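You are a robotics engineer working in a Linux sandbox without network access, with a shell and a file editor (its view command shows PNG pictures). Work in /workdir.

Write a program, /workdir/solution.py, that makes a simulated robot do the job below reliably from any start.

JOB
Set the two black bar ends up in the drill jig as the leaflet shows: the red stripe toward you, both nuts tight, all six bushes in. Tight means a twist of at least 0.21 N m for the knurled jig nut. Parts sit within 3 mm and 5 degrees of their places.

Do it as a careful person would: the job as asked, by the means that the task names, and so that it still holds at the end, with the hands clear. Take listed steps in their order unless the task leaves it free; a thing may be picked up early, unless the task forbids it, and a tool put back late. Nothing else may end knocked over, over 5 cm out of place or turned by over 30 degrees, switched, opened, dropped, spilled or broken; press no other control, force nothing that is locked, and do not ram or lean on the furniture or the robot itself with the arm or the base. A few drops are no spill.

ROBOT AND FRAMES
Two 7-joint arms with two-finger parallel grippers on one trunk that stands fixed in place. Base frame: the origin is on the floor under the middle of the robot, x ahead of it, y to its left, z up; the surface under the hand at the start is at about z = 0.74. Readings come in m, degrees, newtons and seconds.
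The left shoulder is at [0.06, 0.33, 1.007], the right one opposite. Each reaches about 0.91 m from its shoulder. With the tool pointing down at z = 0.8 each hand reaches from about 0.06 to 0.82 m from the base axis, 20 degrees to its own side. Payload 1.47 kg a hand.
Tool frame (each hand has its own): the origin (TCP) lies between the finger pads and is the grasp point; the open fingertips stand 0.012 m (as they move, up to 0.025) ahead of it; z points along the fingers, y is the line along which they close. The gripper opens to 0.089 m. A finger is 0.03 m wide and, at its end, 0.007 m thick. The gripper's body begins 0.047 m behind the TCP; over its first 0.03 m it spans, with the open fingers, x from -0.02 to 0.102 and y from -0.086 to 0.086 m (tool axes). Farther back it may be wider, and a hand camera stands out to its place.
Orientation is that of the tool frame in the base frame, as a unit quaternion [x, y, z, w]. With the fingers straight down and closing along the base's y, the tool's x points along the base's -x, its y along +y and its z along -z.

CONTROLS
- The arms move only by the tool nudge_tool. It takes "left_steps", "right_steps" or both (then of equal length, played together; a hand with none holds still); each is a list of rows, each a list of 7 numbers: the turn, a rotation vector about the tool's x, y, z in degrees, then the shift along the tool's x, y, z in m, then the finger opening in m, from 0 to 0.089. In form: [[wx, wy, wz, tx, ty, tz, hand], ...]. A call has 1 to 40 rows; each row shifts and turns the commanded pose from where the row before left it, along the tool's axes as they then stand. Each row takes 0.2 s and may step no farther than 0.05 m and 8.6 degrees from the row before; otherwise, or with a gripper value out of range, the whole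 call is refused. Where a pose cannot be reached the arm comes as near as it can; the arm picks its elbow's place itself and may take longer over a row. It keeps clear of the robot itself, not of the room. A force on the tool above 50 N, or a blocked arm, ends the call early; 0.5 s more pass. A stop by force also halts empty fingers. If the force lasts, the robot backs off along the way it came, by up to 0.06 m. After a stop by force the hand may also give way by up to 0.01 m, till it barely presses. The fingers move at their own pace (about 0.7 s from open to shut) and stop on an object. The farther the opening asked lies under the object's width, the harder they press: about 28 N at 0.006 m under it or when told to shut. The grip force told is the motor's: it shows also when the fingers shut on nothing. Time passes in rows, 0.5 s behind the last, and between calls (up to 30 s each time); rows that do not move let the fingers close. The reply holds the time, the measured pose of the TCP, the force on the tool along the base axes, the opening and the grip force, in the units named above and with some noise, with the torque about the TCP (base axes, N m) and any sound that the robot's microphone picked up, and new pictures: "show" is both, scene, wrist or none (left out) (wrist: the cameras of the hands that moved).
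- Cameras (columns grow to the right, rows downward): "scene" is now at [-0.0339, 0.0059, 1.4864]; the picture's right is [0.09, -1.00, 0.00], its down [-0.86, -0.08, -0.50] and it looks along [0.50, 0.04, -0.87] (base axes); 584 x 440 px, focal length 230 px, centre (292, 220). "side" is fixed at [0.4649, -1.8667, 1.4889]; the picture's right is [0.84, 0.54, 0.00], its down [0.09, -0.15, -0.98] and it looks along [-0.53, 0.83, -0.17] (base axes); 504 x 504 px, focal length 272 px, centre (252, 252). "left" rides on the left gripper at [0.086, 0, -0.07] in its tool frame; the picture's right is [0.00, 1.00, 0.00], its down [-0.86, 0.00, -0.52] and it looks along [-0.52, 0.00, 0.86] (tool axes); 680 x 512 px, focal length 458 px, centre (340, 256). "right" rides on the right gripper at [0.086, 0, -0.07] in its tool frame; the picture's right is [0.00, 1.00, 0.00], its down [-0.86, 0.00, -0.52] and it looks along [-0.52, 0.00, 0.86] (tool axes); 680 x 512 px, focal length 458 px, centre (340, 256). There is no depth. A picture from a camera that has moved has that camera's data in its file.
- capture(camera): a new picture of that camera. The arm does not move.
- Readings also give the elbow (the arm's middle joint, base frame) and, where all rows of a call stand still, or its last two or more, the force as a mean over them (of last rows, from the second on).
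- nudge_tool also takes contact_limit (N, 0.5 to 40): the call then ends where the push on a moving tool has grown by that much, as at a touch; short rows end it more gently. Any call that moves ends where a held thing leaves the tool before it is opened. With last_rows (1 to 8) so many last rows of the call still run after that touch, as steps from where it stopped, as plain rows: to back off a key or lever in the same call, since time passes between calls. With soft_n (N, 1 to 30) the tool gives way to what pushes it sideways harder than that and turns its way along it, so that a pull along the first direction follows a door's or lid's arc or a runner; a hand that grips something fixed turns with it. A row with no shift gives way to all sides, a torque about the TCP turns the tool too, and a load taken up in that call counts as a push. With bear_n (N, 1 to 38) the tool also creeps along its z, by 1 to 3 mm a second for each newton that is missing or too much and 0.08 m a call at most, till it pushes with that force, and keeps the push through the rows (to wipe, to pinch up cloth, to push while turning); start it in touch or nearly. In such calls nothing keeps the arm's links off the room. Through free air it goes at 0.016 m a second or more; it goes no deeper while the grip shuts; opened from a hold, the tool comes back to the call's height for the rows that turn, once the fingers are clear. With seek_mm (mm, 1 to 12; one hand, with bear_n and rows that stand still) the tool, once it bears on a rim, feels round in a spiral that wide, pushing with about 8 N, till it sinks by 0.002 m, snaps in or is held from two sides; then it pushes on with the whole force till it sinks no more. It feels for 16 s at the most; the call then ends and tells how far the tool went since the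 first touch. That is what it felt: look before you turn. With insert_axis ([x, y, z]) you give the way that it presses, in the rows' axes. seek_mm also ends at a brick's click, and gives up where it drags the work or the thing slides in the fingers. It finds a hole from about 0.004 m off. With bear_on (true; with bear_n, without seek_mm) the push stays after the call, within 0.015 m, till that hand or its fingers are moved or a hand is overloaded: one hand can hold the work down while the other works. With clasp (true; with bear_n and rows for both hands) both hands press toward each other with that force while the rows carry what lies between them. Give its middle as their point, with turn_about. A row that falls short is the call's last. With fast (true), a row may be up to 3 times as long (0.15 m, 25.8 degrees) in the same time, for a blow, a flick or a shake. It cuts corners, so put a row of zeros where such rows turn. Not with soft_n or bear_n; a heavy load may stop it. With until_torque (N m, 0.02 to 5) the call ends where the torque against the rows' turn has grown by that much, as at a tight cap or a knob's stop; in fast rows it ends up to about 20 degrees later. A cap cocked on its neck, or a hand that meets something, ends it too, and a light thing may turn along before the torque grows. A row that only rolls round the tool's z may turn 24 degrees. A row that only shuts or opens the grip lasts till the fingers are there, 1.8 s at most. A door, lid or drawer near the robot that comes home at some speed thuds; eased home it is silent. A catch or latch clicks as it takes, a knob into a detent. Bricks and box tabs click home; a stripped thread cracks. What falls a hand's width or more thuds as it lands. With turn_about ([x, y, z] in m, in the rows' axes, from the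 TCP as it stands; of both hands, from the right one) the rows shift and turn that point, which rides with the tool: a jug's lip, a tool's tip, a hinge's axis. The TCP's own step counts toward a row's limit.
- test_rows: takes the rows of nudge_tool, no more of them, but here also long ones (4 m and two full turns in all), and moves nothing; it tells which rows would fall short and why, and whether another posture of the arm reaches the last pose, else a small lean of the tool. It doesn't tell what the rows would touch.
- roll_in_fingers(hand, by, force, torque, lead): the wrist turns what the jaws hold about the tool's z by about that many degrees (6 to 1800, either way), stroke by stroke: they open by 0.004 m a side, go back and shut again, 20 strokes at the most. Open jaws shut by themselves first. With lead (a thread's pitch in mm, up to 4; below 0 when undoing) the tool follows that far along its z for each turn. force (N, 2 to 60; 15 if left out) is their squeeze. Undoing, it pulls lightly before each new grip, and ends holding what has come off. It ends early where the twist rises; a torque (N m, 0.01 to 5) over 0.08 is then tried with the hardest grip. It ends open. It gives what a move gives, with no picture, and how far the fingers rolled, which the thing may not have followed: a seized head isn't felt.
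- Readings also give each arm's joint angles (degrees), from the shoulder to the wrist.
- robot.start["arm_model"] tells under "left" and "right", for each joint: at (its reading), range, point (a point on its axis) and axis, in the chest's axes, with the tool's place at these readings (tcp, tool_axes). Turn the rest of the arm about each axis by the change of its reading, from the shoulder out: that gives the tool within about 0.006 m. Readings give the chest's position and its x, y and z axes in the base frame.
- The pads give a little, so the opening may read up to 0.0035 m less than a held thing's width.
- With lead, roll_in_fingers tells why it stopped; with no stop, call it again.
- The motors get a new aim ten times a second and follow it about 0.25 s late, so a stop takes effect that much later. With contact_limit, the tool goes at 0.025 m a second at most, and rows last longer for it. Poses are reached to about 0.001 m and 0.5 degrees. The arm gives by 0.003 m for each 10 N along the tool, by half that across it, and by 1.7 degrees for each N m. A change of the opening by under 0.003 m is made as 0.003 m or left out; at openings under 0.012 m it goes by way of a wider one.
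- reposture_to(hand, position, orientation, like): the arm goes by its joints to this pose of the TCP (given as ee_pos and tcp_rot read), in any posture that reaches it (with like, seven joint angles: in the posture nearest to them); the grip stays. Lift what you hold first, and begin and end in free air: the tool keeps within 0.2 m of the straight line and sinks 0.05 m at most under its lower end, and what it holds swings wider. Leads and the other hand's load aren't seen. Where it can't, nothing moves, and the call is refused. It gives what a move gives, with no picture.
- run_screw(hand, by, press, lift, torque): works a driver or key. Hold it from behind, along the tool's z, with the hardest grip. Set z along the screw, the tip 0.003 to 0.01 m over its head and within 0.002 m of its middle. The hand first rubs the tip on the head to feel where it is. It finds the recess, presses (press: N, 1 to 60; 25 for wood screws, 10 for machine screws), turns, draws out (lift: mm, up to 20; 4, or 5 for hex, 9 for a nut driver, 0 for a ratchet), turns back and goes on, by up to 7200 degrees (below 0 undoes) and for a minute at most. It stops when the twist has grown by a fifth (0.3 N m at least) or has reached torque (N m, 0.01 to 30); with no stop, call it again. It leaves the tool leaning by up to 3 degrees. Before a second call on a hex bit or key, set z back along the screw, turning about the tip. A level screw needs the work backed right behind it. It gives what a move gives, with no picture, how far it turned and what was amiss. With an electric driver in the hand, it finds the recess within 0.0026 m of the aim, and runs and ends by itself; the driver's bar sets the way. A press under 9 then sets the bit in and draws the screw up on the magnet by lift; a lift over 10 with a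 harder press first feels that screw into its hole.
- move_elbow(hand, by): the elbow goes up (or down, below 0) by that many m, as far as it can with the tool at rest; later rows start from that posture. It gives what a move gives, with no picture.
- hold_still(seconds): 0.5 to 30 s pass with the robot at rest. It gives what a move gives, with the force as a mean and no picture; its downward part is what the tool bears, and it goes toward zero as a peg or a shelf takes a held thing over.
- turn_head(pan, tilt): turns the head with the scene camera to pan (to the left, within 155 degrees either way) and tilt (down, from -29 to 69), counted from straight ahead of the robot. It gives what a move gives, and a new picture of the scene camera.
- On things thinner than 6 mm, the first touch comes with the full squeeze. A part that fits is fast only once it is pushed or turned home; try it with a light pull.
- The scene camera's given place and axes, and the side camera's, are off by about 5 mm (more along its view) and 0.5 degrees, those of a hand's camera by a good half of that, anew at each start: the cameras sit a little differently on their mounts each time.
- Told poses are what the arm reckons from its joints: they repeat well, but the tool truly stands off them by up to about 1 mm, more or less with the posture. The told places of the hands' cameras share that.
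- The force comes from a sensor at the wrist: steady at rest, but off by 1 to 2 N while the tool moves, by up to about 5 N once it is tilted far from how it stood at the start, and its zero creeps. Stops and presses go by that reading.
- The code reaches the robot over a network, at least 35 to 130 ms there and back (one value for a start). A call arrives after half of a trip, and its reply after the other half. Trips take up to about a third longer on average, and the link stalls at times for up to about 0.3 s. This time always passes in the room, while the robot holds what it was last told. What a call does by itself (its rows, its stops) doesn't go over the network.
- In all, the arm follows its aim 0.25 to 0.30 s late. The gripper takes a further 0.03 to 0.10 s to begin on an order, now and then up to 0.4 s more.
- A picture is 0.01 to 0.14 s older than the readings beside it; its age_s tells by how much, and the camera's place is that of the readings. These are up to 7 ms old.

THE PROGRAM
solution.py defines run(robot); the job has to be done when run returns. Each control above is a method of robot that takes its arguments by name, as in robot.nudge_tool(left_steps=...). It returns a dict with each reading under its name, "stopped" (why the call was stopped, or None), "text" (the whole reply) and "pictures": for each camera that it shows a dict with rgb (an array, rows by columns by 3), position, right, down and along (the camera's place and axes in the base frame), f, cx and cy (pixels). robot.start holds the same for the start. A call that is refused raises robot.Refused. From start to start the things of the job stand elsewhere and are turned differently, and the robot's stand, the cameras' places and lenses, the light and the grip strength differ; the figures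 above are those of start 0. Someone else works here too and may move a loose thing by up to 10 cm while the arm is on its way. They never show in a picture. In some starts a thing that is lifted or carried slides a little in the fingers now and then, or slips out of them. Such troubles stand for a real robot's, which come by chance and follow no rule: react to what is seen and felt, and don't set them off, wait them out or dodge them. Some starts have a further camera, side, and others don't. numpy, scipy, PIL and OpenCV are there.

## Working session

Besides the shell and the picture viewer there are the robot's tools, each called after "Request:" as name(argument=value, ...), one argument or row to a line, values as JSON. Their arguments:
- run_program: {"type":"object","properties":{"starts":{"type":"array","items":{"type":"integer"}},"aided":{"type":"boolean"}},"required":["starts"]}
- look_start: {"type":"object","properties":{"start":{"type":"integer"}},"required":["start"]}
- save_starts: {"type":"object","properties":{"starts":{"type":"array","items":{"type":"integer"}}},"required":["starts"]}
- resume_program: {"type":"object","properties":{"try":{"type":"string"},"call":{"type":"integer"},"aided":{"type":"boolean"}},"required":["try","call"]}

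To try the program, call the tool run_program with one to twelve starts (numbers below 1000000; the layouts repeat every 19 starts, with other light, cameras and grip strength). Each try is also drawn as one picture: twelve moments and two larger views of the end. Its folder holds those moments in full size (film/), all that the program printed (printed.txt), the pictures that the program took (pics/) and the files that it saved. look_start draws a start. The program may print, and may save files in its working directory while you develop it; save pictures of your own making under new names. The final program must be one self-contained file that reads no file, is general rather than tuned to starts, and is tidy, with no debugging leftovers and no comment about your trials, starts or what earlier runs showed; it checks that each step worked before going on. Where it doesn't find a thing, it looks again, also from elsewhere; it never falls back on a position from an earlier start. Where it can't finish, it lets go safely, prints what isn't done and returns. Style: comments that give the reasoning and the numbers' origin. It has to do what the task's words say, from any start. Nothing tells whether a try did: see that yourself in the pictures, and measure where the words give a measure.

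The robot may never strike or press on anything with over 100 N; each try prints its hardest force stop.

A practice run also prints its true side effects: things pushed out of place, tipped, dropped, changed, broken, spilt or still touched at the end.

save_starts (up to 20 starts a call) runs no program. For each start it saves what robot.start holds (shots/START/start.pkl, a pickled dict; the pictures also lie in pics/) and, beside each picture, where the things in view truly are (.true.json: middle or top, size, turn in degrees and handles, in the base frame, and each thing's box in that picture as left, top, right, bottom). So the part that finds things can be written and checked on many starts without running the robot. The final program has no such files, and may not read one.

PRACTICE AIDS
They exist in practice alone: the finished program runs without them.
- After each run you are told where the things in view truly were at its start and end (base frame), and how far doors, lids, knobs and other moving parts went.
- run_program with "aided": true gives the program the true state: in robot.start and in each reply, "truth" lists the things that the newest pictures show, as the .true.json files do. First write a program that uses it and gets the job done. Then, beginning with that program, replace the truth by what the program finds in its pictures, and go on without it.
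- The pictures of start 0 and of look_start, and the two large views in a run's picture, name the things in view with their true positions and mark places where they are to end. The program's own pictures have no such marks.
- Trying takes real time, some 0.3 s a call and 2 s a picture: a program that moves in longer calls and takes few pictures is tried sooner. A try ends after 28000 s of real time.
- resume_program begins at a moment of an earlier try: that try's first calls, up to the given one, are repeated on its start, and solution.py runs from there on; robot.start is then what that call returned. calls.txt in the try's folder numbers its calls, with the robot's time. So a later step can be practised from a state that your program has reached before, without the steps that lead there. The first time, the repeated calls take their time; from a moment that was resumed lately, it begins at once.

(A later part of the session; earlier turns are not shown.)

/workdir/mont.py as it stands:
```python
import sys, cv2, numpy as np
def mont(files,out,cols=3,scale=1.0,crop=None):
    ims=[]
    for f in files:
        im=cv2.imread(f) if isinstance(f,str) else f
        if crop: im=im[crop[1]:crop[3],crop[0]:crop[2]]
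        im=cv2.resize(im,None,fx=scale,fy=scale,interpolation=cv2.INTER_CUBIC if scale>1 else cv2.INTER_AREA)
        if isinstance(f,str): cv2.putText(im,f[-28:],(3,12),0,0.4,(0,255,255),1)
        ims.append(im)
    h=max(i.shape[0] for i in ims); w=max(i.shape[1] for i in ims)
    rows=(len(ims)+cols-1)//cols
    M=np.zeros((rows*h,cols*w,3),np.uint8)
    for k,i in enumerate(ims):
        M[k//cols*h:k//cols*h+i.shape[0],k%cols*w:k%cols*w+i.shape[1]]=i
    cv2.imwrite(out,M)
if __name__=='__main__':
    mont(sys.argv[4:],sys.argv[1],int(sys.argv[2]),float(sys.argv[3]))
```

```bash
cd /workdir && cat src/p7_job.py lib.py
```

```text
# ------------------------------------------------------------------- the job

CARRY = 0.91            # the TCP's height on the way: the longest part then clears the studs by 20 mm


class Job:
    def __init__(self, robot):
        readings = dict(robot.start)
        self.left, self.right = self.hands = [Hand(robot, name, readings) for name in HANDS]
        self.start_views = [hand.view(robot.start) for hand in self.hands]
        self.room = Room(self.start_views)
        for hand, other in zip(self.hands, self.hands[::-1]):
            hand.room, hand.other = self.room, other
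        self.hand = self.left           # the one at work; the other is parked
        self.calibrated = []
        self.jig = self.block = None
        self.parts = []
        self.strays = np.zeros((0, 3))

    @property
    def known(self):
        return [thing for thing in (self.jig, self.block, *self.parts) if thing]

    # Finding things

    def overview(self):
        """Four pictures from 0.4 m up, two looking left and two right, show the whole work."""
        views = []
        for y, yaw in ((self.room.wall - 0.2, 90), (0.08, 90), (-0.05, -90), (0.2, -90)):
            self.left.travel(tool_pose(0.47, y, 1.08, yaw, lean=10))
            views.append(self.left.look())
        return views

    def begin(self):
        self.right.park()
        views = self.overview()
        self.room.survey(views + self.start_views)
        stances = [pose(z=JIG_TOP, yaw=yaw) for yaw in range(-20, 21, 2)]
        self.jig = Thing(JIG, search(JIG, "green", stances, views, [], self.room.area)[0])
        self.calibrate(self.left)
        self.take_stock(views)

    def calibrate(self, hand):
        """Learns how a camera sits on its hand, from four pictures of the jig with only the wrist turned."""
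        away = self.jig.frame[:2, 3] - hand.arm.shoulder[:2]
        spot = hand.arm.shoulder[:2] + unit(away) * min(np.linalg.norm(away), 0.64)
        views = []
        for turn in (45, 135, 225, 315):    # at 0 the wrist would be at its stop
            hand.travel(tool_pose(*spot, 0.94, np.degrees(np.arctan2(away[1], away[0])) + turn))
            views.append(hand.look())
        if fit(self.jig, views, (10, 10, 0, 0, 0, 2), self.known, reach=14, calibrate=True) < 0.5:
            raise Trouble(f"the {hand.name} camera doesn't show the jig as it should be")
        self.calibrated.append(hand)

    def take_stock(self, views):
        area = self.room.area
        stances = [pose(z=BLOCK_TOP, yaw=yaw) for yaw in range(-20, 21)]
        self.block = Thing(BLOCK, search(BLOCK, "beech", stances, views, self.known, area)[0])
        fit(self.block, views, (3, 15, 0.5, 0, 0, 2), self.known, reach=16)
        for kind, (y, z) in IN_BLOCK.items():
            self.parts += [Part(kind, self.block.frame @ pose(0, side * y * MM, z * MM)) for side in (1, -1)]
        for kind in (PLATE, BAR, BAR, SLEEVE, SLEEVE, SADDLE, SADDLE, NUT, NUT):
            part = find(kind, views, self.known, area)
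            if part:
                self.parts.append(part)
        self.strays = strays(views, self.known, area)

    # Choosing how to take hold

    def obstacles(self, part, around):
        """Points on everything but a part, as far round a place as the hand reaches."""
        points = np.vstack([self.strays] + [thing.skin for thing in self.known if thing is not part])
        return points[np.linalg.norm(points[:, :2] - around[:2, 3], axis=1) < 0.18]

    def best_turn(self, hand, part, frame, grip):
        """Of the like poses of a part at a place, the one in which a grip suits a hand best; and the cost."""
        frames = [frame @ turn for turn in part.kind.turns]
        tools = [turned @ grip.tool for turned in frames]
        points, shape = self.obstacles(part, frame), hand_shape(grip.wide)
        gaps = np.array([shape.outside(apply(inverse(tool), points)).min(initial=1) for tool in tools])
        if gaps.max() < 0.5 * MM:
            return np.inf, None
        angles, costs = hand.rate(tools + [at_height(tool, CARRY) for tool in tools], grip.wide)
        costs = costs.reshape(2, len(tools), -1).max(0) + 0.1 * np.abs(angles[:len(tools), :, 6] - hand.angles[6])
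        costs = np.where(gaps < 0.5 * MM, np.inf, costs.min(1) + 6 * np.exp(-gaps / (3 * MM)))
        return costs.min(), frames[costs.argmin()]

    def plan(self, part, target):
        """The hand and grip that suit both where a part is and where it is to go, or None."""
        best = (np.inf, None)
        for hand in (self.hand, self.hand.other):
            for grip in part.kind.grips:
                cost = grip.cost + 3 * (hand is not self.hand) + (hand is self.right)
                if cost < best[0]:
                    taking, frame = self.best_turn(hand, part, part.frame, grip)
                    cost += taking
                if cost < best[0]:
                    cost += self.best_turn(hand, part, target, grip)[0]
                if cost < best[0]:
                    best = cost, (hand, grip, frame)
        return best[1]

    def change_to(self, hand):
        if hand is not self.hand:
            self.hand.park()
            self.hand = hand
        if hand not in self.calibrated:
            self.calibrate(hand)

    # Taking and setting

    def take(self, part, target):
        choice = self.plan(part, target)
        if choice is None:
            raise Trouble(f"no hand can take the {part}")
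        hand, grip, part.frame = choice
        self.change_to(hand)
        tool = part.frame @ grip.tool
        hand.set_fingers(grip.wide)
        hand.travel(at_height(tool, CARRY), tool)
        views = [hand.look()]
        if fit(part, views, (4, 4, 0.5, 0, 0, 4 * (part.kind.repeats > ROUND)), self.known, reach=12) < 0.45:
            raise Trouble(f"the {part} isn't where it was")
        # Stop with the fingertips 8 mm over it, and look again.
        over = part.shape.corners[:, 2].max() + 8 * MM + tip_length(grip.wide) - grip.tool[2, 3]
        hand.move(shifted(part.frame @ grip.tool, UP * over))
        views.append(hand.look())
        if fit(part, views, (1, 1, 0.7, 0, 0, 1 * (part.kind.repeats > ROUND)), self.known) < 0.45:
            raise Trouble(f"the {part} isn't where it was")
        tool = part.frame @ grip.tool
        hand.settle(shifted(tool, UP * over))
        if hand.move(tool, step=3 * MM, contact_limit=6):
            raise Trouble(f"the fingers met something beside the {part}")
        width = hand.set_fingers(grip.width - 7 * MM)
        if not -4.5 * MM < width - grip.width < 1.5 * MM:
            raise Trouble(f"the fingers shut to {width / MM:.1f} mm on the {part}")
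        # The pads have brought it into their middle.
        held = inverse(hand.tool) @ part.frame
        offset = held @ grip.tool
        held = shifted(held, (0, -offset[1, 3], 0))
        hand.move(shifted(hand.tool, UP * 15 * MM), step=4 * MM)
        hand.move(at_height(hand.tool, CARRY))
        return grip, held

    def set(self, part, grip, held, seat):
        hand, kind = self.hand, part.kind
        frame = self.best_turn(hand, part, self.jig.frame @ seat, grip)[1]
        seat = inverse(self.jig.frame) @ frame

        def tool(over):
            return shifted(self.jig.frame @ seat @ inverse(held), UP * over * MM)

        hand.load = np.column_stack([apply(held, part.shape.corners), np.zeros(len(part.shape.corners))])
        hand.travel(at_height(tool(0), CARRY), tool(0))
        hand.load = np.zeros((0, 4))
        hand.move(tool(kind.depth + 10))
        view = hand.look()
        part.frame = hand.tool @ held
        if fit(part, [view], (0.7, 0.3, 0.7, 0.5, 2, 0.7), self.known, pivot=hand.tool, reach=8) < 0.4:
            raise Trouble(f"the {part} isn't in the fingers as it was")
        held = inverse(hand.tool) @ part.frame
        fit(self.jig, [view], (1, 1, 0.7, 0, 0, 0.3), self.known, reach=6)
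        self.follow_jig()
        hand.move(tool(kind.depth + 3), step=3 * MM)
        hand.settle(tool(kind.depth + 3))
        stopped = hand.move(tool(kind.depth - 4), step=MM, contact_limit=5)
        if kind is NUT:
            self.tighten(part)
        else:
            if not stopped and kind.depth > 8:
                stopped = hand.move(tool(3), step=3 * MM, contact_limit=6)
            if not stopped:
                stopped = hand.move(tool(-3), step=MM, contact_limit=5)
            short = hand.tool[2, 3] - tool(0)[2, 3]
            note("short", round(short / MM, 2), "aside", ((hand.tool - tool(0))[:2, 3] / MM).round(2))
            if short > 2 * MM:
                hand.nudge(np.zeros((2, 6)), bear_n=10, seek_mm=3)
                note("short", round((hand.tool[2, 3] - tool(0)[2, 3]) / MM, 2), "aside", ((hand.tool - tool(0))[:2, 3] / MM).round(2))
        hand.set_fingers(grip.wide)
        part.seat = seat
        self.follow_jig()
        hand.move(shifted(hand.tool, UP * 20 * MM), step=5 * MM)
        hand.move(at_height(hand.tool, CARRY))
        view = hand.look()
        check = Part(kind, part.frame)
        fit(check, [view], (2, 2, 1, 1, 1, 2), [thing for thing in self.known if thing is not part])

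    def tighten(self, nut):
        for _ in range(8):
            reply = self.hand.call("roll_in_fingers", hand=self.hand.name, by=1800, force=20, torque=0.3, lead=1.25)
            if "twist" in reply["text"]:
                break

    def follow_jig(self):
        for part in self.parts:
            if part.seat is not None:
                part.frame = self.jig.frame @ part.seat

    def work(self):
        self.begin()
        for kind, (x, y, z) in STEPS:
            # Of two parts, the one that lies farther left goes to the left side.
            parts = sorted((part for part in self.parts if part.kind is kind), key=lambda part: -part.frame[1, 3])
            for part, side in zip(parts, (1, -1)):
                seat = pose(x * MM, side * y * MM, z * MM)
                self.set(part, *self.take(part, self.jig.frame @ seat), seat)


def run(robot):
    Job(robot).work()
import glob,pickle,json,time,sys,os
for _f in sorted(glob.glob('/workdir/src/p*.py')): exec(compile(open(_f).read(),_f,'exec'))
from mont import mont
np.set_printoptions(precision=4,suppress=True,linewidth=170)
def tool_of(r,h):
    T=np.eye(4);T[:3,:3]=Rotation.from_quat(r[h+'_tcp_rot']).as_matrix();T[:3,3]=r[h+'_ee_pos'];return T
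def start_views(i):
    st=pickle.load(open(f'/workdir/shots/{i}/start.pkl','rb'))
    return st,[View(st['pictures'][h],Camera(),tool_of(st,h),.089) for h in HANDS]
def bgr(v,g=.75): return (255*(np.clip(v.rgb,0,255)/255)**g).astype(np.uint8)[:,:,::-1].copy()
class Fake:
    """kinematic stand-in: reposture only"""
    class Refused(Exception): pass
    def __init__(s,i):
        s.start=pickle.load(open(f'/workdir/shots/{i}/start.pkl','rb')); s.state={k:v for k,v in s.start.items() if k!='pictures'}; s.n=0
    def reposture_to(s,hand,position,orientation,like):
        s.n+=1; s.state.update({hand+'_ee_pos':position,hand+'_tcp_rot':orientation,hand+'_joint angles':like,'stopped':None}); return dict(s.state)
def fake(i):
    robot=Fake(i); readings=dict(robot.start)
    L,R=hands=[Hand(robot,n,readings) for n in HANDS]
    views=[h.view(robot.start) for h in hands]
    room=Room(views); L.other,R.other=R,L; L.room=R.room=room
    return robot,L,R,room,views
def load_views(path):
    raw=pickle.load(open(path,'rb')); cams={h:Camera() for h in HANDS}
    V=[View(p,cams[h],T,w) for h,p,T,w,_ in raw]
    truth={}
    for r in raw:
        for t in r[4] or []: truth[(t['name'],tuple(t['centre']))]=t
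    return V,list(truth.values()),[r[0] for r in raw]
def mask_im(v):
    im=np.zeros(v.rgb.shape,np.uint8); im[v.mask('bench')]=(40,70,100); im[v.mask('beech')]=(0,200,200); im[v.mask('green')]=(0,160,0); im[v.mask('red')]=(0,0,255); im[v.mask('brass')]=(0,140,255)
    b,m=v.mask('black'),v.mask('metal'); im[b]=(255,0,0); im[m]=(255,255,255); im[b&m]=(255,150,150); return im
def overlay(v,things,others=(),z=1,crop=None,pad=30,g=.65):
    im=cv2.resize(bgr(v,g),None,fx=z,fy=z,interpolation=cv2.INTER_CUBIC); U=[]
    for t in things:
        P,_=visible_edges(v,t,others); uv=v.project(P)[0]; U.append(uv)
        for u,w in (uv+.5)*z-.5: cv2.circle(im,(int(round(u)),int(round(w))),1 if z>1 else 0,(0,255,0),-1)
    if crop and len(np.vstack(U)):
        U=np.vstack(U); lo=np.maximum(U.min(0)-pad,0).astype(int)*z; hi=(U.max(0)+pad).astype(int)*z; im=im[lo[1]:hi[1],lo[0]:hi[0]]
    return im
def note(*a): pass
def job_for(d):
    i=int(d.split('start')[1].split('_')[0])%19; V,T,H=load_views(d+'/views.pkl')
    job=Job(Fake(i)); job.right.park(); job.room=job.left.room=job.right.room=Room(V[:2]); job.room.survey(V[:6])
    job.jig=Thing(JIG,search(JIG,'green',[pose(z=JIG_TOP,yaw=a) for a in range(-20,21,2)],V[2:6],[],job.room.area)[0])
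    fit(job.jig,V[6:10],(10,10,0,0,0,2),reach=14,calibrate=True); job.take_stock(V[2:6]); job.left.travel(tool_pose(.45,.1,.94,180))
    return job,V,T
def map_im(job,z=1):
    im=np.zeros(job.room.area.shape+(3,),np.uint8); im[job.room.area]=(60,100,150)
    def put(P,c):
        ij=((P-MAP[0,0])[:,:2]/CELL).round().astype(int); k=(ij>=0).all(1)&(ij<im.shape[:2]).all(1); im[ij[k,0],ij[k,1]]=c if np.ndim(c)<2 else c[k]
    for th in job.known: put(th.skin,255)
    put(job.room.leaflets.data,(0,160,0))
    h=(job.strays[:,2]-BENCH)/.075; put(job.strays,np.c_[255*(1-h),0*h,255*h].astype(np.uint8))
    return cv2.resize(im[::-1,::-1].copy(),None,fx=z,fy=z,interpolation=cv2.INTER_NEAREST)
class Run:
    def __init__(s,d):
        s.d=d=glob.glob(f'/workdir/runs/{d}*')[0] if '/' not in d else d
        s.raw=pickle.load(open(d+'/views.pkl','rb')); s.fits=pickle.load(open(d+'/fits.pkl','rb')); s.cams={h:Camera() for h in HANDS}; s.cache={}
        s.v(0).colour; s.v(1).colour
        for f in s.fits: s.cams[s.raw[f['views'][0]][0]].mount=f['mount']
    def v(s,n):
        if n not in s.cache: h,p,T,w,_=s.raw[n]; s.cache[n]=View(p,s.cams[h],T,w)
        return s.cache[n]
    def thing(s,name,F):
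        K={k.name:k for k,_ in STEPS}
        return Part(K[name],F) if name in K else Thing({'jig':JIG,'block':BLOCK}[name],F)
    def fit(s,i,which='after'):
        f=s.fits[i]; return s.thing(f['name'],f[which]),[s.v(n) for n in f['views']],[s.thing(*o) for o in f['others']]
    def show(s,i,z=3,crop=True,pad=25):
        t,V,O=s.fit(i); return overlay(V[-1],[t],O,z,crop,pad)
```

```bash
cd /workdir && ls runs/008_start4 runs/008_start4/film | head -50; wc runs/008_start4/log.txt; grep -n "== take small\|== take nut" runs/008_start4/log.txt; sed -n '/== take nut/,/== take small/p' runs/008_start4/log.txt | cut -c1-330 | head -90
```

```text
runs/008_start4:
calls.txt
film
film.png
fits.pkl
log.txt
pics
printed.txt
solution.py
views.pkl

runs/008_start4/film:
00_0s.png
01_45s.png
02_79s.png
03_132s.png
04_184s.png
05_257s.png
06_318s.png
07_438s.png
08_670s.png
09_911s.png
10_1067s.png
11_1184s.png
  734 12855 66710 runs/008_start4/log.txt
425:== take nut[396.3 415.7 739.9]
475:== take nut[ 317.6 -181.5  739.9]
514:== take small bush[263.2 178.5 751.5]
551:== take small bush[264.6 -21.5 751.5]
== take nut[396.3 415.7 739.9]
   c332 r repos  t520 [ 299.8 -420.1 1150. ] F [-0.5  0.2  0. ] w30.0 q3 0 gap 383   
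   c333 l nudge2  t521 [ 300.   299.9 1300. ] F [ 0.3  0.  -0.5] w36.9 q3 -0 gap 82   
   c334 l repos  t524 [396.1 415.5 909.6] F [ 0.3 -0.2 -0.7] w36.9 q3 -0 gap 68   
   c335 l nudge1 {'show': 'wrist'} t524 [396.5 415.3 910.1] F [ 0.3  0.  -0.7] w36.9 q3 -0 gap 68   
  f84 take nut v[58] share 0.84 moved [ 0.7   0.29  0.12  0.   -0.   -0.  ]
   c336 l nudge5  t526 [395.9 416.  789.3] F [ 0.1  0.1 -0.8] w36.9 q3 -0 gap 68   
   c337 l nudge1 {'show': 'wrist'} t527 [396.  416.1 789.2] F [ 0.2  0.  -0.6] w36.9 q3 -0 gap 68   
  f85 take nut v[58, 59] share 0.76 moved [-0.06  0.18  0.17  0.    0.    0.  ]
   c338 l nudge1  t528 [395.3 415.1 789. ] F [ 0.3 -0.1 -0.4] w36.9 q3 -0 gap 69   
   c339 l nudge1  t529 [396.5 414.5 789.1] F [ 0.3  0.  -0.4] w36.9 q3 -0 gap 70   
   c340 l nudge1  t530 [395.5 415.5 790.2] F [ 0.2  0.1 -0.5] w36.9 q3 -0 gap 69   
   c341 l nudge1  t530 [395.6 415.  789.1] F [ 0.2  0.  -0.4] w36.9 q3 -0 gap 69   
   c342 l nudge7 {'contact_limit': 6} t532 [395.8 415.1 771. ] F [ 0.3  0.  -0.5] w36.9 q3 -0 gap 70   
   c343 l nudge2  t534 [395.7 415.1 770.9] F [ 0.4 -0.1 -0.5] w29.6 q3 -0 gap 72   
   c344 l nudge4  t536 [395.4 415.  785.4] F [ 0.4 -0.1 -0.8] w29.6 q3 -0 gap 72   
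   c345 l nudge5  t538 [395.6 415.4 910.5] F [ 0.4  0.1 -1. ] w29.6 q3 -0 gap 72   
== set nut[395.8 415.  740.2]
   c346 l repos  t540 [470.9 191.2 910.1] F [ 0.2 -0.1 -0.7] w29.6 q3 3 gap 98   
   c347 l nudge2  t541 [471.  194.1 872.2] F [ 0.   0.  -0.8] w29.6 q3 3 gap 100   
   c348 l nudge1 {'show': 'wrist'} t542 [471.  193.8 872.3] F [ 0.   0.1 -0.8] w29.6 q3 3 gap 100   
  f86 set nut v[60] share 0.85 moved [-0.31 -0.27 -0.07  0.23  0.58 -0.  ]
  f87 set jig v[60] share 0.95 moved [ 0.09  0.14 -0.21 -0.   -0.   -0.3 ]
   c349 l nudge3  t543 [471.3 192.6 864.4] F [ 0.3 -0.1 -0.8] w29.6 q3 3 gap 100   
   c350 l nudge1  t544 [471.2 192.1 864. ] F [ 0.3 -0.1 -0.9] w29.6 q3 3 gap 100   
   c351 l nudge1  t545 [471.4 192.1 865.2] F [ 0.2 -0.1 -0.9] w29.6 q3 3 gap 100   
   c352 l nudge1  t546 [472.1 192.6 865.2] F [ 0.2 -0.2 -0.6] w29.6 q3 3 gap 100   
   c353 l nudge1  t546 [471.6 191.9 864.1] F [ 0.4 -0.1 -0.6] w29.6 q3 3 gap 100   
   c354 l nudge7 {'contact_limit': 5} t549 [471.2 192.2 857.8] F [ 0.   0.  -0.8] w29.6 q3 3 gap 100   
   c355 l roll_ {'by': 1800, 'force': 20, 'torque': 0.3, 'lead': 1.25} t616 [472.1 192.  854.9] F [ 0.1 -0.1 -0.8] w44.8 q3 13 gap 98   
       {'stopped': None, 'time': 616.3, 'fingers rolled': 891.0, 'strokes': 8}
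   c356 l roll_ {'by': 1800, 'force': 20, 'torque': 0.3, 'lead': 1.25} t670 [470.9 192.6 856.5] F [ 0.1 -0.3 -0.3] w0.0 q3 11 gap 98 STOP the grip shut on nothing  
       {'stopped': 'the grip shut on nothing', 'time': 669.8, 'fingers rolled': 467.0, 'strokes': 4}
   c357 l roll_ {'by': 1800, 'force': 20, 'torque': 0.3, 'lead': 1.25} t672 [471.  192.6 856.5] F [ 0.1 -0.2 -0.4] w0.0 q3 11 gap 98 STOP the jaws are shut, and hold nothing  
       {'stopped': 'the jaws are shut, and hold nothing', 'time': 672.0, 'fingers rolled': 0.0, 'strokes': 0}
   c358 l roll_ {'by': 1800, 'force': 20, 'torque': 0.3, 'lead': 1.25} t674 [471.  192.6 856.5] F [ 0.2 -0.2 -0.3] w0.0 q3 11 gap 98 STOP the jaws are shut, and hold nothing  
       {'stopped': 'the jaws are shut, and hold nothing', 'time': 674.1, 'fingers rolled': 0.0, 'strokes': 0}
   c359 l roll_ {'by': 1800, 'force': 20, 'torque': 0.3, 'lead': 1.25} t676 [471.  192.6 856.5] F [ 0.3 -0.4 -0.3] w0.0 q3 11 gap 98 STOP the jaws are shut, and hold nothing  
       {'stopped': 'the jaws are shut, and hold nothing', 'time': 676.3, 'fingers rolled': 0.0, 'strokes': 0}
   c360 l roll_ {'by': 1800, 'force': 20, 'torque': 0.3, 'lead': 1.25} t679 [471.  192.6 856.5] F [ 0.3 -0.4 -0.3] w0.0 q3 11 gap 98 STOP the jaws are shut, and hold nothing  
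       {'stopped': 'the jaws are shut, and hold nothing', 'time': 678.6, 'fingers rolled': 0.0, 'strokes': 0}
   c361 l roll_ {'by': 1800, 'force': 20, 'torque': 0.3, 'lead': 1.25} t681 [471.  192.6 856.5] F [ 0.2 -0.4 -0.4] w0.0 q3 11 gap 98 STOP the jaws are shut, and hold nothing  
       {'stopped': 'the jaws are shut, and hold nothing', 'time': 680.7, 'fingers rolled': 0.0, 'strokes': 0}
   c362 l roll_ {'by': 1800, 'force': 20, 'torque': 0.3, 'lead': 1.25} t683 [471.  192.6 856.5] F [ 0.3 -0.3 -0.4] w0.0 q3 11 gap 98 STOP the jaws are shut, and hold nothing  
       {'stopped': 'the jaws are shut, and hold nothing', 'time': 682.9, 'fingers rolled': 0.0, 'strokes': 0}
   c363 l nudge2  t684 [471.  192.5 856.5] F [ 0.2 -0.3 -0.4] w36.1 q3 11 gap 98   
   c364 l nudge5  t686 [471.4 191.6 876.1] F [ 0.2 -0.2 -0.7] w36.1 q3 11 gap 98   
   c365 l nudge2  t687 [470.5 191.9 910.1] F [ 0.2 -0.3 -0.8] w36.1 q3 11 gap 97   
   c366 l nudge1 {'show': 'wrist'} t688 [470.6 191.8 909.8] F [ 0.2 -0.3 -0.7] w36.1 q3 11 gap 97   
  f88 set nut v[61] share 0.68 moved [-0.85 -1.33  2.1  -0.49  0.18  0.  ]
== take nut[ 317.6 -181.5  739.9]
   c367 l nudge2  t690 [470.5 191.8 909.8] F [ 0.3 -0.3 -0.7] w36.1 q3 11 gap 97   
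   c368 l repos  t692 [ 317.7 -182.3  909.8] F [ 0.2 -0.4 -0.6] w36.1 q3 2 gap 104   
   c369 l nudge1 {'show': 'wrist'} t693 [ 318.1 -181.9  909.9] F [ 0.3 -0.3 -0.7] w36.1 q3 2 gap 104   
  f89 take nut v[62] share 0.87 moved [-0.1  -1.06  0.21 -0.   -0.    0.  ]
   c370 l nudge5  t695 [ 318.7 -181.   789.7] F [ 0.  -0.4 -0.2] w36.1 q3 2 gap 94   
   c371 l nudge1 {'show': 'wrist'} t696 [ 318.5 -180.7  789.5] F [ 0.1 -0.2 -0.6] w36.1 q3 2 gap 94   
  f90 take nut v[62, 63] share 0.80 moved [-0.1   0.02  0.27  0.    0.   -0.  ]
   c372 l nudge1  t696 [ 317.8 -181.5  789.3] F [ 0.2 -0.4 -0.6] w36.1 q3 3 gap 93   
   c373 l nudge1  t697 [ 319.2 -181.3  789.4] F [ 0.  -0.4 -0.5] w36.1 q3 2 gap 94   
   c374 l nudge1  t698 [ 319.  -181.   790.4] F [ 0.3 -0.1 -0.6] w36.1 q3 2 gap 94   
   c375 l nudge1  t699 [ 318.3 -182.2  789.3] F [ 0.1 -0.1 -0.5] w36.1 q3 2 gap 93   
   c376 l nudge7 {'contact_limit': 6} t701 [ 318.7 -180.7  771.3] F [ 0.4 -0.3 -0.5] w36.1 q3 2 gap 93   
   c377 l nudge2  t703 [ 318.8 -180.8  771.2] F [ 0.3 -0.4 -0.6] w29.6 q3 3 gap 93   
   c378 l nudge4  t704 [ 318.8 -180.5  786.3] F [ 0.1 -0.1 -1.1] w29.6 q3 3 gap 94   
   c379 l nudge5  t706 [ 319.  -180.7  909.4] F [ 0.2 -0.4 -0.7] w29.6 q3 4 gap 106   
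== set nut[ 318.7 -181.4  740.3]
   c380 l repos  t709 [470.9  28.2 909.7] F [ 0.4 -0.4 -0.8] w29.6 q3 -1 gap 119   
   c381 l nudge2  t711 [472.   30.  872.4] F [ 0.1  0.  -0.5] w29.6 q3 -0 gap 121   
   c382 l nudge1 {'show': 'wrist'} t712 [471.9  29.8 872.4] F [ 0.2 -0.1 -0.5] w29.6 q3 -0 gap 121   
  f91 set nut v[64] share 0.87 moved [-0.1   0.11  0.07 -0.03  0.27  0.01]
  f92 set jig v[64] share 0.96 moved [ 0.52 -0.03  0.13  0.   -0.   -0.1 ]
   c383 l nudge3  t713 [471.1  28.7 864.5] F [ 0.3 -0.2 -0.6] w29.6 q3 -0 gap 122   
   c384 l nudge1  t714 [471.   28.9 865.7] F [ 0.4 -0.1 -0.6] w29.6 q3 -0 gap 122   
   c385 l nudge1  t715 [472.7  29.2 865.4] F [ 0.4 -0.3 -0.6] w29.6 q3 -0 gap 122   
   c386 l nudge1  t716 [471.8  28.3 864.4] F [ 0.1 -0.3 -0.7] w29.6 q3 -0 gap 123   
   c387 l nudge1  t716 [471.3  29.  865.3] F [ 0.3 -0.2 -0.7] w29.6 q3 -0 gap 122   
   c388 l nudge8 {'contact_limit': 5} t719 [470.8  29.3 858.5] F [ 0.3 -0.1 -0.6] w29.6 q3 -0 gap 123   
   c389 l roll_ {'by': 1800, 'force': 20, 'torque': 0.3, 'lead': 1.25} t802 [472.3  28.4 855. ] F [ 0.3 -0.2 -0.8] w44.8 q3 28 gap 102   
       {'stopped': None, 'time': 802.3, 'fingers rolled': 874.0, 'strokes': 9}
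   c390 l roll_ {'by': 1800, 'force': 20, 'torque': 0.3, 'lead': 1.25} t865 [472.1  28.4 851.2] F [ 0.2  0.  -1. ] w44.8 q3 43 gap 95   
       {'stopped': None, 'time': 865.1, 'fingers rolled': 960.0, 'strokes': 6}
   c391 l roll_ {'by': 1800, 'force': 20, 'torque': 0.3, 'lead': 1.25} t911 [472.   28.8 849.8] F [ 0.5 -0.3 -0.7] w45.2 q3 25 gap 104 STOP the twist at the wrist rose to the torque asked for  
       {'stopped': 'the twist at the wrist rose to the torque asked for', 'time': 910.8, 'fingers rolled': 467.0, 'strokes': 5}
   c392 l nudge2  t912 [472.   28.8 849.8] F [ 0.5 -0.2 -0.8] w36.1 q3 25 gap 104   
   c393 l nudge5  t914 [471.9  29.1 869.9] F [ 0.1  0.  -0.9] w36.1 q3 26 gap 103   
   c394 l nudge2  t915 [472.5  28.9 909.8] F [ 0.4 -0.1 -0.9] w36.1 q3 27 gap 102   
   c395 l nudge1 {'show': 'wrist'} t916 [472.6  28.9 909.6] F [ 0.3 -0.2 -0.7] w36.1 q3 27 gap 102   
  f93 set nut v[65] share 0.85 moved [0.17 0.13 1.   0.22 0.16 0.  ]
== take small bush[263.2 178.5 751.5]
```

View /workdir/start0/pics/000_scene.png

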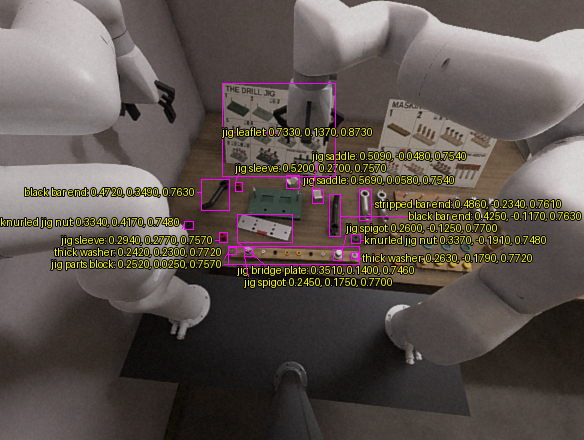

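```bash
cd /workdir && sed -n '514,734p' runs/008_start4/log.txt | grep -v "nudge1  \|repos" | cut -c1-420 | head -130
```

```text
== take small bush[263.2 178.5 751.5]
   c396 l nudge2  t918 [472.6  28.9 909.7] F [ 0.3 -0.2 -0.7] w19.4 q3 27 gap 102   
   c398 l nudge1 {'show': 'wrist'} t921 [262.9 178.3 910. ] F [ 0.3 -0.1 -0.6] w19.4 q3 19 gap 70   
  f94 take small bush v[66] share 0.79 moved [-0.56 -0.64 -0.06  0.   -0.   -0.  ]
   c399 l nudge5  t923 [263.5 178.2 806.7] F [ 0.2  0.1 -0.6] w19.4 q3 24 gap 88   
   c400 l nudge1 {'show': 'wrist'} t924 [263.6 178.2 807. ] F [ 0.2  0.  -0.6] w19.4 q3 24 gap 88   
  f95 take small bush v[66, 67] share 0.77 moved [-0.07  0.1   0.54  0.    0.   -0.  ]
   c405 l nudge6 {'contact_limit': 6} t929 [263.6 178.3 790. ] F [ 0.2 -0.1 -0.6] w19.4 q3 24 gap 90   
   c406 l nudge2  t931 [263.6 178.3 790.1] F [ 0.2 -0.1 -0.6] w11.8 q3 24 gap 90   
   c407 l nudge4  t932 [263.5 178.  805.9] F [ 0.2  0.  -1. ] w11.8 q3 25 gap 88   
   c408 l nudge5  t934 [262.7 178.6 909.2] F [ 0.6 -0.5 -0.9] w11.8 q3 19 gap 71   
== set small bush[263.9 178.  752. ]
   c410 l nudge3  t938 [489.9 146.1 854.8] F [ 0.2 -0.1 -0.8] w11.8 q3 4 gap 105   
   c411 l nudge1 {'show': 'wrist'} t938 [489.8 146.3 855.1] F [ 0.2 -0.1 -0.7] w11.8 q3 4 gap 105   
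  f96 set small bush v[68] share 0.79 moved [-0.25  0.1   0.34 -0.03  0.06  0.  ]
  f97 set jig v[68] share 1.00 moved [-0.24 -0.15 -0.04  0.    0.   -0.12]
   c412 l nudge3  t940 [490.1 144.7 848.4] F [ 0.6 -0.2 -0.8] w11.8 q3 4 gap 105   
   c417 l nudge7 {'contact_limit': 5} t945 [490.7 145.2 844.4] F [ 0.6 -0.2 -0.5] w11.8 q3 4 gap 105 STOP stopped in row 7 (left hand): the force on the tool changed by as much as was asked; the commanded pose now lies on the row's line, as far along as the tool got  
short 9.27 aside [ 0.83 -0.19]
   c418 l nudge2 {'bear_n': 10, 'seek_mm': 3} t963 [488.9 146.3 836.1] F [ 1.   0.1 -0.1] w11.8 q3 4 gap 105 STOP stopped in row 2 (left hand): it sank and bears again, or is held from two sides; the commanded pose is now the measured one  
       {'stopped': 'stopped in row 2 (left hand): it sank and bears again, or is held from two sides; the commanded pose is now the measured one', 'time': 962.7, "left joints allow a turn about the tool's z of": [130.0, -230.0], 'the left tool went since the first touch': [-0.0017, 0.001, -0.0073], 'stopped in row 2 (left hand)': 'it sank and bears again, or is held from two sides; the commanded pose is now the measu
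short 0.97 aside [-0.97  0.91]
   c419 l nudge2  t964 [488.9 146.3 836.2] F [ 0.7  0.  -0.5] w19.4 q3 4 gap 105   
   c420 l nudge5  t966 [488.6 146.2 856.5] F [ 0.5  0.  -0.9] w19.4 q3 5 gap 104   
   c421 l nudge3  t967 [488.5 146.  909.4] F [ 0.4 -0.2 -0.9] w19.4 q3 5 gap 102   
   c422 l nudge1 {'show': 'wrist'} t968 [488.8 146.  909.2] F [ 0.4 -0.1 -0.8] w19.4 q3 5 gap 102   
  f98 set small bush v[69] share 0.42 moved [-0.61  0.65  0.04 -0.03  0.14 -0.  ]
== take small bush[264.6 -21.5 751.5]
   c423 l nudge2  t970 [488.8 146.  909.3] F [ 0.5 -0.2 -0.8] w19.4 q3 5 gap 102   
   c425 l nudge1 {'show': 'wrist'} t972 [264.5 -21.1 910.3] F [ 0.6 -0.1 -0.5] w19.4 q3 1 gap 115   
  f99 take small bush v[70] share 0.92 moved [ 0.   -0.71 -0.1   0.   -0.   -0.  ]
   c426 l nudge5  t974 [266.1 -21.4 806.1] F [ 0.7 -0.3 -0.7] w19.4 q3 2 gap 131   
   c427 l nudge1 {'show': 'wrist'} t975 [266.  -21.4 806.5] F [ 0.6 -0.4 -0.6] w19.4 q3 2 gap 131   
  f100 take small bush v[70, 71] share 0.80 moved [ 0.05 -0.09 -0.02 -0.   -0.   -0.  ]
   c432 l nudge6 {'contact_limit': 6} t980 [265.2 -20.7 789.3] F [ 0.4 -0.2 -0.4] w19.4 q3 2 gap 132   
   c433 l nudge2  t982 [265.1 -20.8 789.5] F [ 0.4 -0.1  0. ] w11.8 q3 2 gap 132   
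   c434 l nudge4  t983 [265.4 -20.5 804. ] F [ 0.6 -0.1 -0.8] w11.8 q3 2 gap 131   
   c435 l nudge5  t985 [265.1 -20.2 910.6] F [ 0.4 -0.1 -0.8] w11.8 q3 3 gap 114   
== set small bush[265.4 -21.6 751.4]
   c437 l nudge3  t990 [491.1  76.6 855.7] F [ 0.5 -0.4 -0.7] w11.8 q3 1 gap 115   
   c438 l nudge1 {'show': 'wrist'} t990 [491.   76.5 855.8] F [ 0.5 -0.3 -0.8] w11.8 q3 1 gap 115   
  f101 set small bush v[72] share 0.72 moved [-0.48  0.1  -0.03 -0.   -0.04  0.01]
  f102 set jig v[72] share 1.00 moved [ 0.11  0.17 -0.15  0.    0.    0.07]
   c439 l nudge3  t992 [489.6  76.1 847. ] F [ 0.6  0.1 -0.7] w11.8 q3 1 gap 116   
   c444 l nudge7 {'contact_limit': 5} t998 [489.8  75.9 843.7] F [ 1.2 -0.6 -0.5] w11.8 q3 1 gap 116 STOP stopped in row 7 (left hand): the force on the tool changed by as much as was asked; the commanded pose now lies on the row's line, as far along as the tool got  
short 9.09 aside [-0.02  0.12]
   c445 l nudge2 {'bear_n': 10, 'seek_mm': 3} t1006 [490.8  74.8 836.5] F [ 0.4  0.6 -0.8] w11.8 q3 2 gap 117 STOP stopped in row 2 (left hand): it sank and bears again, or is held from two sides; the commanded pose is now the measured one  
       {'stopped': 'stopped in row 2 (left hand): it sank and bears again, or is held from two sides; the commanded pose is now the measured one', 'time': 1005.7, "left joints allow a turn about the tool's z of": [140.0, -260.0], 'the left tool went since the first touch': [0.0008, -0.0008, -0.0064], 'stopped in row 2 (left hand)': 'it sank and bears again, or is held from two sides; the commanded pose is now the mea
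short 1.89 aside [ 0.98 -0.98]
   c446 l nudge2  t1007 [491.2  74.4 837. ] F [ 0.5  0.  -0.6] w19.4 q3 2 gap 117   
   c447 l nudge5  t1009 [491.   74.6 857. ] F [ 0.7 -0.3 -0.7] w19.4 q3 2 gap 116   
   c448 l nudge3  t1010 [491.2  74.7 910.3] F [ 0.4 -0.2 -0.8] w19.4 q3 2 gap 112   
   c449 l nudge1 {'show': 'wrist'} t1011 [491.2  74.6 910. ] F [ 0.5 -0.2 -0.7] w19.4 q3 2 gap 112   
  f103 set small bush v[73] share 0.78 moved [ 0.35 -0.59 -0.02  0.45 -0.42 -0.  ]
== take middle bush[263.5 138.5 751.5]
   c450 l nudge2  t1014 [491.1  74.6 910. ] F [ 0.4 -0.2 -0.7] w22.0 q3 2 gap 112   
   c452 l nudge1 {'show': 'wrist'} t1016 [263.6 138.4 910. ] F [ 0.6  0.  -0.6] w22.0 q3 19 gap 69   
  f104 take middle bush v[74] share 0.72 moved [-0.53 -0.53 -0.   -0.   -0.   -0.  ]
   c453 l nudge5  t1018 [264.1 138.2 806.7] F [ 0.8 -0.3 -0.4] w22.0 q3 24 gap 90   
   c454 l nudge1 {'show': 'wrist'} t1019 [264.  138.2 807. ] F [ 0.7 -0.2 -0.5] w22.0 q3 24 gap 90   
  f105 take middle bush v[74, 75] share 0.62 moved [ 0.09 -0.08 -0.3  -0.   -0.   -0.  ]
   c459 l nudge6 {'contact_limit': 6} t1024 [263.5 138.2 788.5] F [ 0.7  0.  -0.5] w22.0 q3 24 gap 93   
   c460 l nudge2  t1026 [263.6 138.2 788.7] F [ 0.6  0.  -0.3] w13.7 q3 24 gap 93   
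   c461 l nudge4  t1027 [263.7 138.2 804.1] F [ 0.6  0.  -1.1] w13.7 q3 24 gap 90   
   c462 l nudge5  t1029 [263.9 138.  910.2] F [ 0.4 -0.2 -1. ] w13.7 q3 18 gap 68   
== set middle bush[264.2 138.2 751.2]
   c464 l nudge3  t1033 [470.7 145.1 853.9] F [ 0.7 -0.4 -0.8] w13.7 q3 4 gap 104   
   c465 l nudge1 {'show': 'wrist'} t1034 [471.2 145.3 854.1] F [ 0.6 -0.3 -0.8] w13.7 q3 4 gap 104   
  f106 set middle bush v[76] share 0.54 moved [ 0.48 -0.04  0.04  0.13 -2.38 -0.  ]
  f107 set jig v[76] share 1.00 moved [-0.37  0.14  0.02 -0.    0.    0.05]
   c466 l nudge3  t1035 [470.9 145.1 847.5] F [ 0.5 -0.3 -0.6] w13.7 q3 4 gap 104   
   c471 l nudge8 {'contact_limit': 5} t1041 [471.3 145.7 844.4] F [ 0.3  0.  -0.3] w13.7 q3 4 gap 104 STOP stopped in row 8 (left hand): the force on the tool changed by as much as was asked; the commanded pose now lies on the row's line, as far along as the tool got  
short 10.33 aside [0.45 0.07]
   c472 l nudge2 {'bear_n': 10, 'seek_mm': 3} t1045 [469.  145.4 838.4] F [ 0.7 -0.7 -0.3] w13.7 q3 4 gap 104 STOP stopped in row 2 (left hand): it sank and bears again, or is held from two sides; the commanded pose is now the measured one  
       {'stopped': 'stopped in row 2 (left hand): it sank and bears again, or is held from two sides; the commanded pose is now the measured one', 'time': 1045.0, "left joints allow a turn about the tool's z of": [200.0, -150.0], 'the left tool went since the first touch': [-0.0027, 0.0, -0.0061], 'stopped in row 2 (left hand)': 'it sank and bears again, or is held from two sides; the commanded pose is now the measur
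short 4.33 aside [-1.85 -0.23]
   c473 l nudge2  t1046 [469.  145.4 838.4] F [ 0.4 -0.3 -0.6] w20.9 q3 4 gap 104   
   c474 l nudge5  t1048 [469.  145.3 858.3] F [ 0.5  0.  -1.1] w20.9 q3 4 gap 103   
   c475 l nudge3  t1049 [469.2 145.2 910.6] F [ 0.7 -0.3 -0.7] w20.9 q3 4 gap 100   
   c476 l nudge1 {'show': 'wrist'} t1050 [469.3 145.2 910.3] F [ 0.7 -0.3 -0.8] w20.9 q3 4 gap 100   
  f108 set middle bush v[77] share 0.27 moved [ 0.22 -0.18 -0.1  -0.38  0.14  0.  ]
== take middle bush[264.3  18.5 751.5]
   c477 l nudge2  t1052 [469.3 145.2 910.3] F [ 0.7 -0.2 -0.9] w20.9 q3 4 gap 100   
   c479 l nudge1 {'show': 'wrist'} t1055 [264.7  18.3 910.2] F [ 0.7 -0.1 -0.5] w20.9 q3 2 gap 105   
  f109 take middle bush v[78] share 0.78 moved [-1.21 -0.24  0.01  0.   -0.    0.  ]
   c480 l nudge5  t1056 [265.4  18.9 806.3] F [ 0.3 -0.1 -1.1] w20.9 q3 3 gap 121   
   c481 l nudge1 {'show': 'wrist'} t1057 [265.5  18.6 806.8] F [ 0.4 -0.1 -0.7] w20.9 q3 3 gap 121   
  f110 take middle bush v[78, 79] share 0.61 moved [-0.   -0.07 -0.39 -0.   -0.    0.  ]
   c486 l nudge6 {'contact_limit': 6} t1063 [265.1  18.2 789. ] F [ 0.5 -0.1 -0.7] w20.9 q3 3 gap 124   
   c487 l nudge2  t1064 [265.1  18.2 789.1] F [ 0.7  0.  -0.6] w14.1 q3 3 gap 124   
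   c488 l nudge4  t1065 [265.8  18.1 804.2] F [ 0.3  0.  -1.2] w14.1 q3 3 gap 121   
   c489 l nudge5  t1067 [265.5  18.5 910.2] F [ 0.3 -0.2 -1.1] w14.1 q3 4 gap 104   
== set middle bush[265.5  18.2 751.1]
   c491 l nudge3  t1071 [471.8  75.8 854.7] F [ 0.7 -0.2 -0.8] w14.1 q3 -0 gap 115   
   c492 l nudge1 {'show': 'wrist'} t1073 [473.3  76.7 854.1] F [ 0.5  0.  -1. ] w14.1 q3 -1 gap 116   
  f111 set middle bush v[80] share 0.62 moved [-0.05 -0.15 -0.43  0.07 -2.34 -0.  ]
  f112 set jig v[80] share 0.98 moved [-0.16 -0.27  0.08  0.    0.    0.04]
   c493 l nudge3  t1074 [470.   74.6 847.3] F [ 0.6  0.1 -0.8] w14.1 q3 -1 gap 115   
   c498 l nudge8 {'contact_limit': 5} t1080 [470.5  74.8 843.4] F [ 0.4 -0.1 -0.6] w14.1 q3 -1 gap 116 STOP stopped in row 7 (left hand): the force on the tool changed by as much as was asked; the commanded pose now lies on the row's line, as far along as the tool got  
short 9.23 aside [-0.48 -0.46]
   c499 l nudge2 {'bear_n': 10, 'seek_mm': 3} t1090 [472.5  75.8 832.4] F [ 0.6 -0.5 -0.2] w14.1 q3 -0 gap 117 STOP stopped in row 2 (left hand): it sank and bears again, or is held from two sides; the commanded pose is now the measured one  
       {'stopped': 'stopped in row 2 (left hand): it sank and bears again, or is held from two sides; the commanded pose is now the measured one', 'time': 1090.4, "left joints allow a turn about the tool's z of": [250.0, -150.0], 'the left tool went since the first touch': [0.001, 0.0008, -0.0013], 'stopped in row 2 (left hand)': 'it sank and bears again, or is held from two sides; the commanded pose is now the measu
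short -1.77 aside [1.52 0.54]
   c500 l nudge2  t1092 [472.3  75.9 832.4] F [ 0.4  0.  -0.5] w21.3 q3 -0 gap 117   
   c501 l nudge5  t1093 [472.3  75.8 852.6] F [ 0.5 -0.1 -1.1] w21.3 q3 -0 gap 115   
   c502 l nudge3  t1095 [472.1  76.3 909.8] F [ 0.4 -0.1 -0.9] w21.3 q3 0 gap 110   
   c503 l nudge1 {'show': 'wrist'} t1095 [472.1  76.3 909.4] F [ 0.4 -0.1 -0.8] w21.3 q3 0 gap 110   
  f113 set middle bush v[81] share 0.80 moved [-0.94 -0.62 -0.1   0.08 -0.8  -0.  ]
== take large bush[263.8  98.5 751.5]
   c504 l nudge2  t1098 [472.1  76.3 909.4] F [ 0.4  0.  -0.9] w21.3 q3 0 gap 110   
   c506 l nudge1 {'show': 'wrist'} t1100 [263.6  98.3 910.4] F [ 0.6 -0.1 -0.6] w21.3 q3 20 gap 81   
  f114 take large bush v[82] share 0.73 moved [-0.42  0.14  0.08 -0.    0.   -0.  ]
   c507 l nudge5  t1102 [263.9  98.  806.4] F [ 0.8 -0.2 -0.5] w21.3 q3 25 gap 94   
   c508 l nudge1 {'show': 'wrist'} t1103 [263.6  98.8 805.6] F [ 0.3  0.1 -0.8] w21.3 q3 25 gap 94   
  f115 take large bush v[82, 83] share 0.70 moved [-0.05  0.07  0.16 -0.   -0.   -0.  ]
   c513 l nudge6 {'contact_limit': 6} t1108 [264.2  97.1 789.5] F [ 0.2 -0.1 -0.6] w21.3 q3 26 gap 97   
   c514 l nudge2  t1109 [264.3  97.  789.6] F [ 0.3  0.  -0.4] w15.6 q3 26 gap 97   
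   c515 l nudge4  t1111 [264.4  97.6 804.6] F [ 0.2  0.  -1.1] w15.6 q3 25 gap 94   
   c516 l nudge5  t1112 [264.   98.4 910.4] F [ 0.3 -0.2 -1. ] w15.6 q3 20 gap 82   
== set large bush[264.2  98.2 751.7]
   c518 l nudge3  t1117 [455.3 145.4 854.5] F [ 0.2  0.  -1. ] w15.6 q3 2 gap 104   
   c519 l nudge1 {'show': 'wrist'} t1118 [455.2 145.3 854.6] F [ 0.2  0.  -1. ] w15.6 q3 2 gap 104   
  f116 set large bush v[84] share 0.48 moved [-0.12 -0.04  0.03  0.41 -1.05  0.  ]
  f117 set jig v[84] share 1.00 moved [ 0.43  0.03 -0.09 -0.    0.   -0.04]
   c520 l nudge3  t1120 [454.  146.3 847.7] F [ 0.5 -0.1 -0.7] w15.6 q3 2 gap 104   
   c525 l nudge7 {'contact_limit': 5} t1125 [454.5 145.5 845.2] F [ 0.3 -0.1 -0.3] w15.6 q3 2 gap 104 STOP stopped in row 6 (left hand): the force on the tool changed by as much as was asked; the commanded pose now lies on the row's line, as far along as the tool got  
short 10.77 aside [0.25 0.09]
   c526 l nudge2 {'bear_n': 10, 'seek_mm': 3} t1142 [453.4 144.5 836. ] F [0.2 0.7 4.8] w15.6 q3 2 gap 105   
       {'stopped': None, 'time': 1142.2, "left joints allow a turn about the tool's z of": [200.0, -150.0], 'the left tool went since the first touch': [-0.0015, -0.0008, -0.0092]}
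short 1.57 aside [-0.85 -0.91]
```

```bash
cd /workdir && cat runs/008_start4/printed.txt | head; ls runs/008_start4/pics | head -5; cat shots/4/pics/*left.true.json | head -c 2500; cat mont.py
```

```text
000_left.json
000_left.png
000_right.json
000_right.png
000_scene.json
{"time_s": 0.0, "things": [{"name": "jig bridge plate", "centre": [0.341, 0.104, 0.746], "size": [0.194, 0.056, 0.012], "yaw": -94.0, "tilt": 0, "foot_top_z": [0.74, 0.752], "box": [15, 0, 259, 92]}, {"name": "jig saddle", "centre": [0.572, 0.175, 0.754], "size": [0.044, 0.03, 0.028], "yaw": 58.0, "tilt": 0, "foot_top_z": [0.74, 0.768], "box": [225, 251, 276, 301]}, {"name": "black bar end", "centre": [0.515, 0.37, 0.763], "size": [0.167, 0.033, 0.048], "yaw": 13.0, "tilt": 1, "foot_top_z": [0.738, 0.788], "box": [408, 152, 455, 305]}, {"name": "jig sleeve", "centre": [0.568, 0.12, 0.757], "size": [0.02, 0.02, 0.035], "yaw": 14.0, "tilt": 0, "foot_top_z": [0.74, 0.775], "box": [187, 259, 213, 291]}, {"name": "jig spigot", "centre": [0.266, -0.072, 0.77], "size": [0.03, 0.03, 0.048], "yaw": -90.0, "tilt": 0, "foot_top_z": [0.746, 0.794]}, {"name": "jig saddle", "centre": [0.567, 0.008, 0.754], "size": [0.044, 0.03, 0.028], "yaw": -103.0, "tilt": 0, "foot_top_z": [0.74, 0.768], "box": [71, 250, 124, 293]}, {"name": "black bar end", "centre": [0.402, -0.106, 0.763], "size": [0.167, 0.033, 0.048], "yaw": -167.0, "tilt": 1, "foot_top_z": [0.738, 0.788]}, {"name": "jig sleeve", "centre": [0.445, -0.036, 0.757], "size": [0.02, 0.02, 0.035], "yaw": 135.0, "tilt": 0, "foot_top_z": [0.74, 0.775], "box": [0, 151, 38, 183]}, {"name": "knurled jig nut", "centre": [0.396, 0.415, 0.748], "size": [0.03, 0.03, 0.017], "yaw": 85.0, "tilt": 0, "foot_top_z": [0.74, 0.757], "box": [479, 97, 515, 133]}, {"name": "stripped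 bar end", "centre": [0.486, -0.234, 0.761], "size": [0.09, 0.033, 0.132], "yaw": -180.0, "tilt": 51, "foot_top_z": [0.685, 0.837]}, {"name": "wooden spindle", "centre": [0.34, -0.24, 0.776], "size": [0.028, 0.028, 0.072], "yaw": -90.0, "tilt": 0, "foot_top_z": [0.74, 0.812]}, {"name": "stripped bar end", "centre": [0.486, -0.3, 0.761], "size": [0.09, 0.033, 0.132], "yaw": -180.0, "tilt": 51, "foot_top_z": [0.685, 0.837]}, {"name": "jig leaflet", "centre": [0.738, 0.048, 0.873], "size": [0.42, 0.193, 0.265], "yaw": -97.0, "tilt": 0, "foot_top_z": [0.74, 1.005], "box": [0, 304, 335, 512]}, {"name": "wooden spindle", "centre": [0.34, -0.305, 0.776], "size": [0.028, 0.028, 0.072], "yaw": -90.0, "tilt": 0, "foot_top_z": [0.74, 0.812]}, {"name": "jig parts block", "centre": [0.265, 0.078, 0.757], "size": [0.44, 0.036, 0.034], "yaw": -90.0, "tilt": 0, "foot_top_z": [0.74, 0.774]}, {"name": "masking cap", "centre": [0.265, -0.264, 0.748], "size": [0.033, 0.033, 0.016]import sys, cv2, numpy as np
def mont(files,out,cols=3,scale=1.0,crop=None):
    ims=[]
    for f in files:
        im=cv2.imread(f) if isinstance(f,str) else f
        if crop: im=im[crop[1]:crop[3],crop[0]:crop[2]]
        im=cv2.resize(im,None,fx=scale,fy=scale,interpolation=cv2.INTER_CUBIC if scale>1 else cv2.INTER_AREA)
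        if isinstance(f,str): cv2.putText(im,f[-28:],(3,12),0,0.4,(0,255,255),1)
        ims.append(im)
    h=max(i.shape[0] for i in ims); w=max(i.shape[1] for i in ims)
    rows=(len(ims)+cols-1)//cols
    M=np.zeros((rows*h,cols*w,3),np.uint8)
    for k,i in enumerate(ims):
        M[k//cols*h:k//cols*h+i.shape[0],k%cols*w:k%cols*w+i.shape[1]]=i
    cv2.imwrite(out,M)
if __name__=='__main__':
    mont(sys.argv[4:],sys.argv[1],int(sys.argv[2]),float(sys.argv[3]))
```

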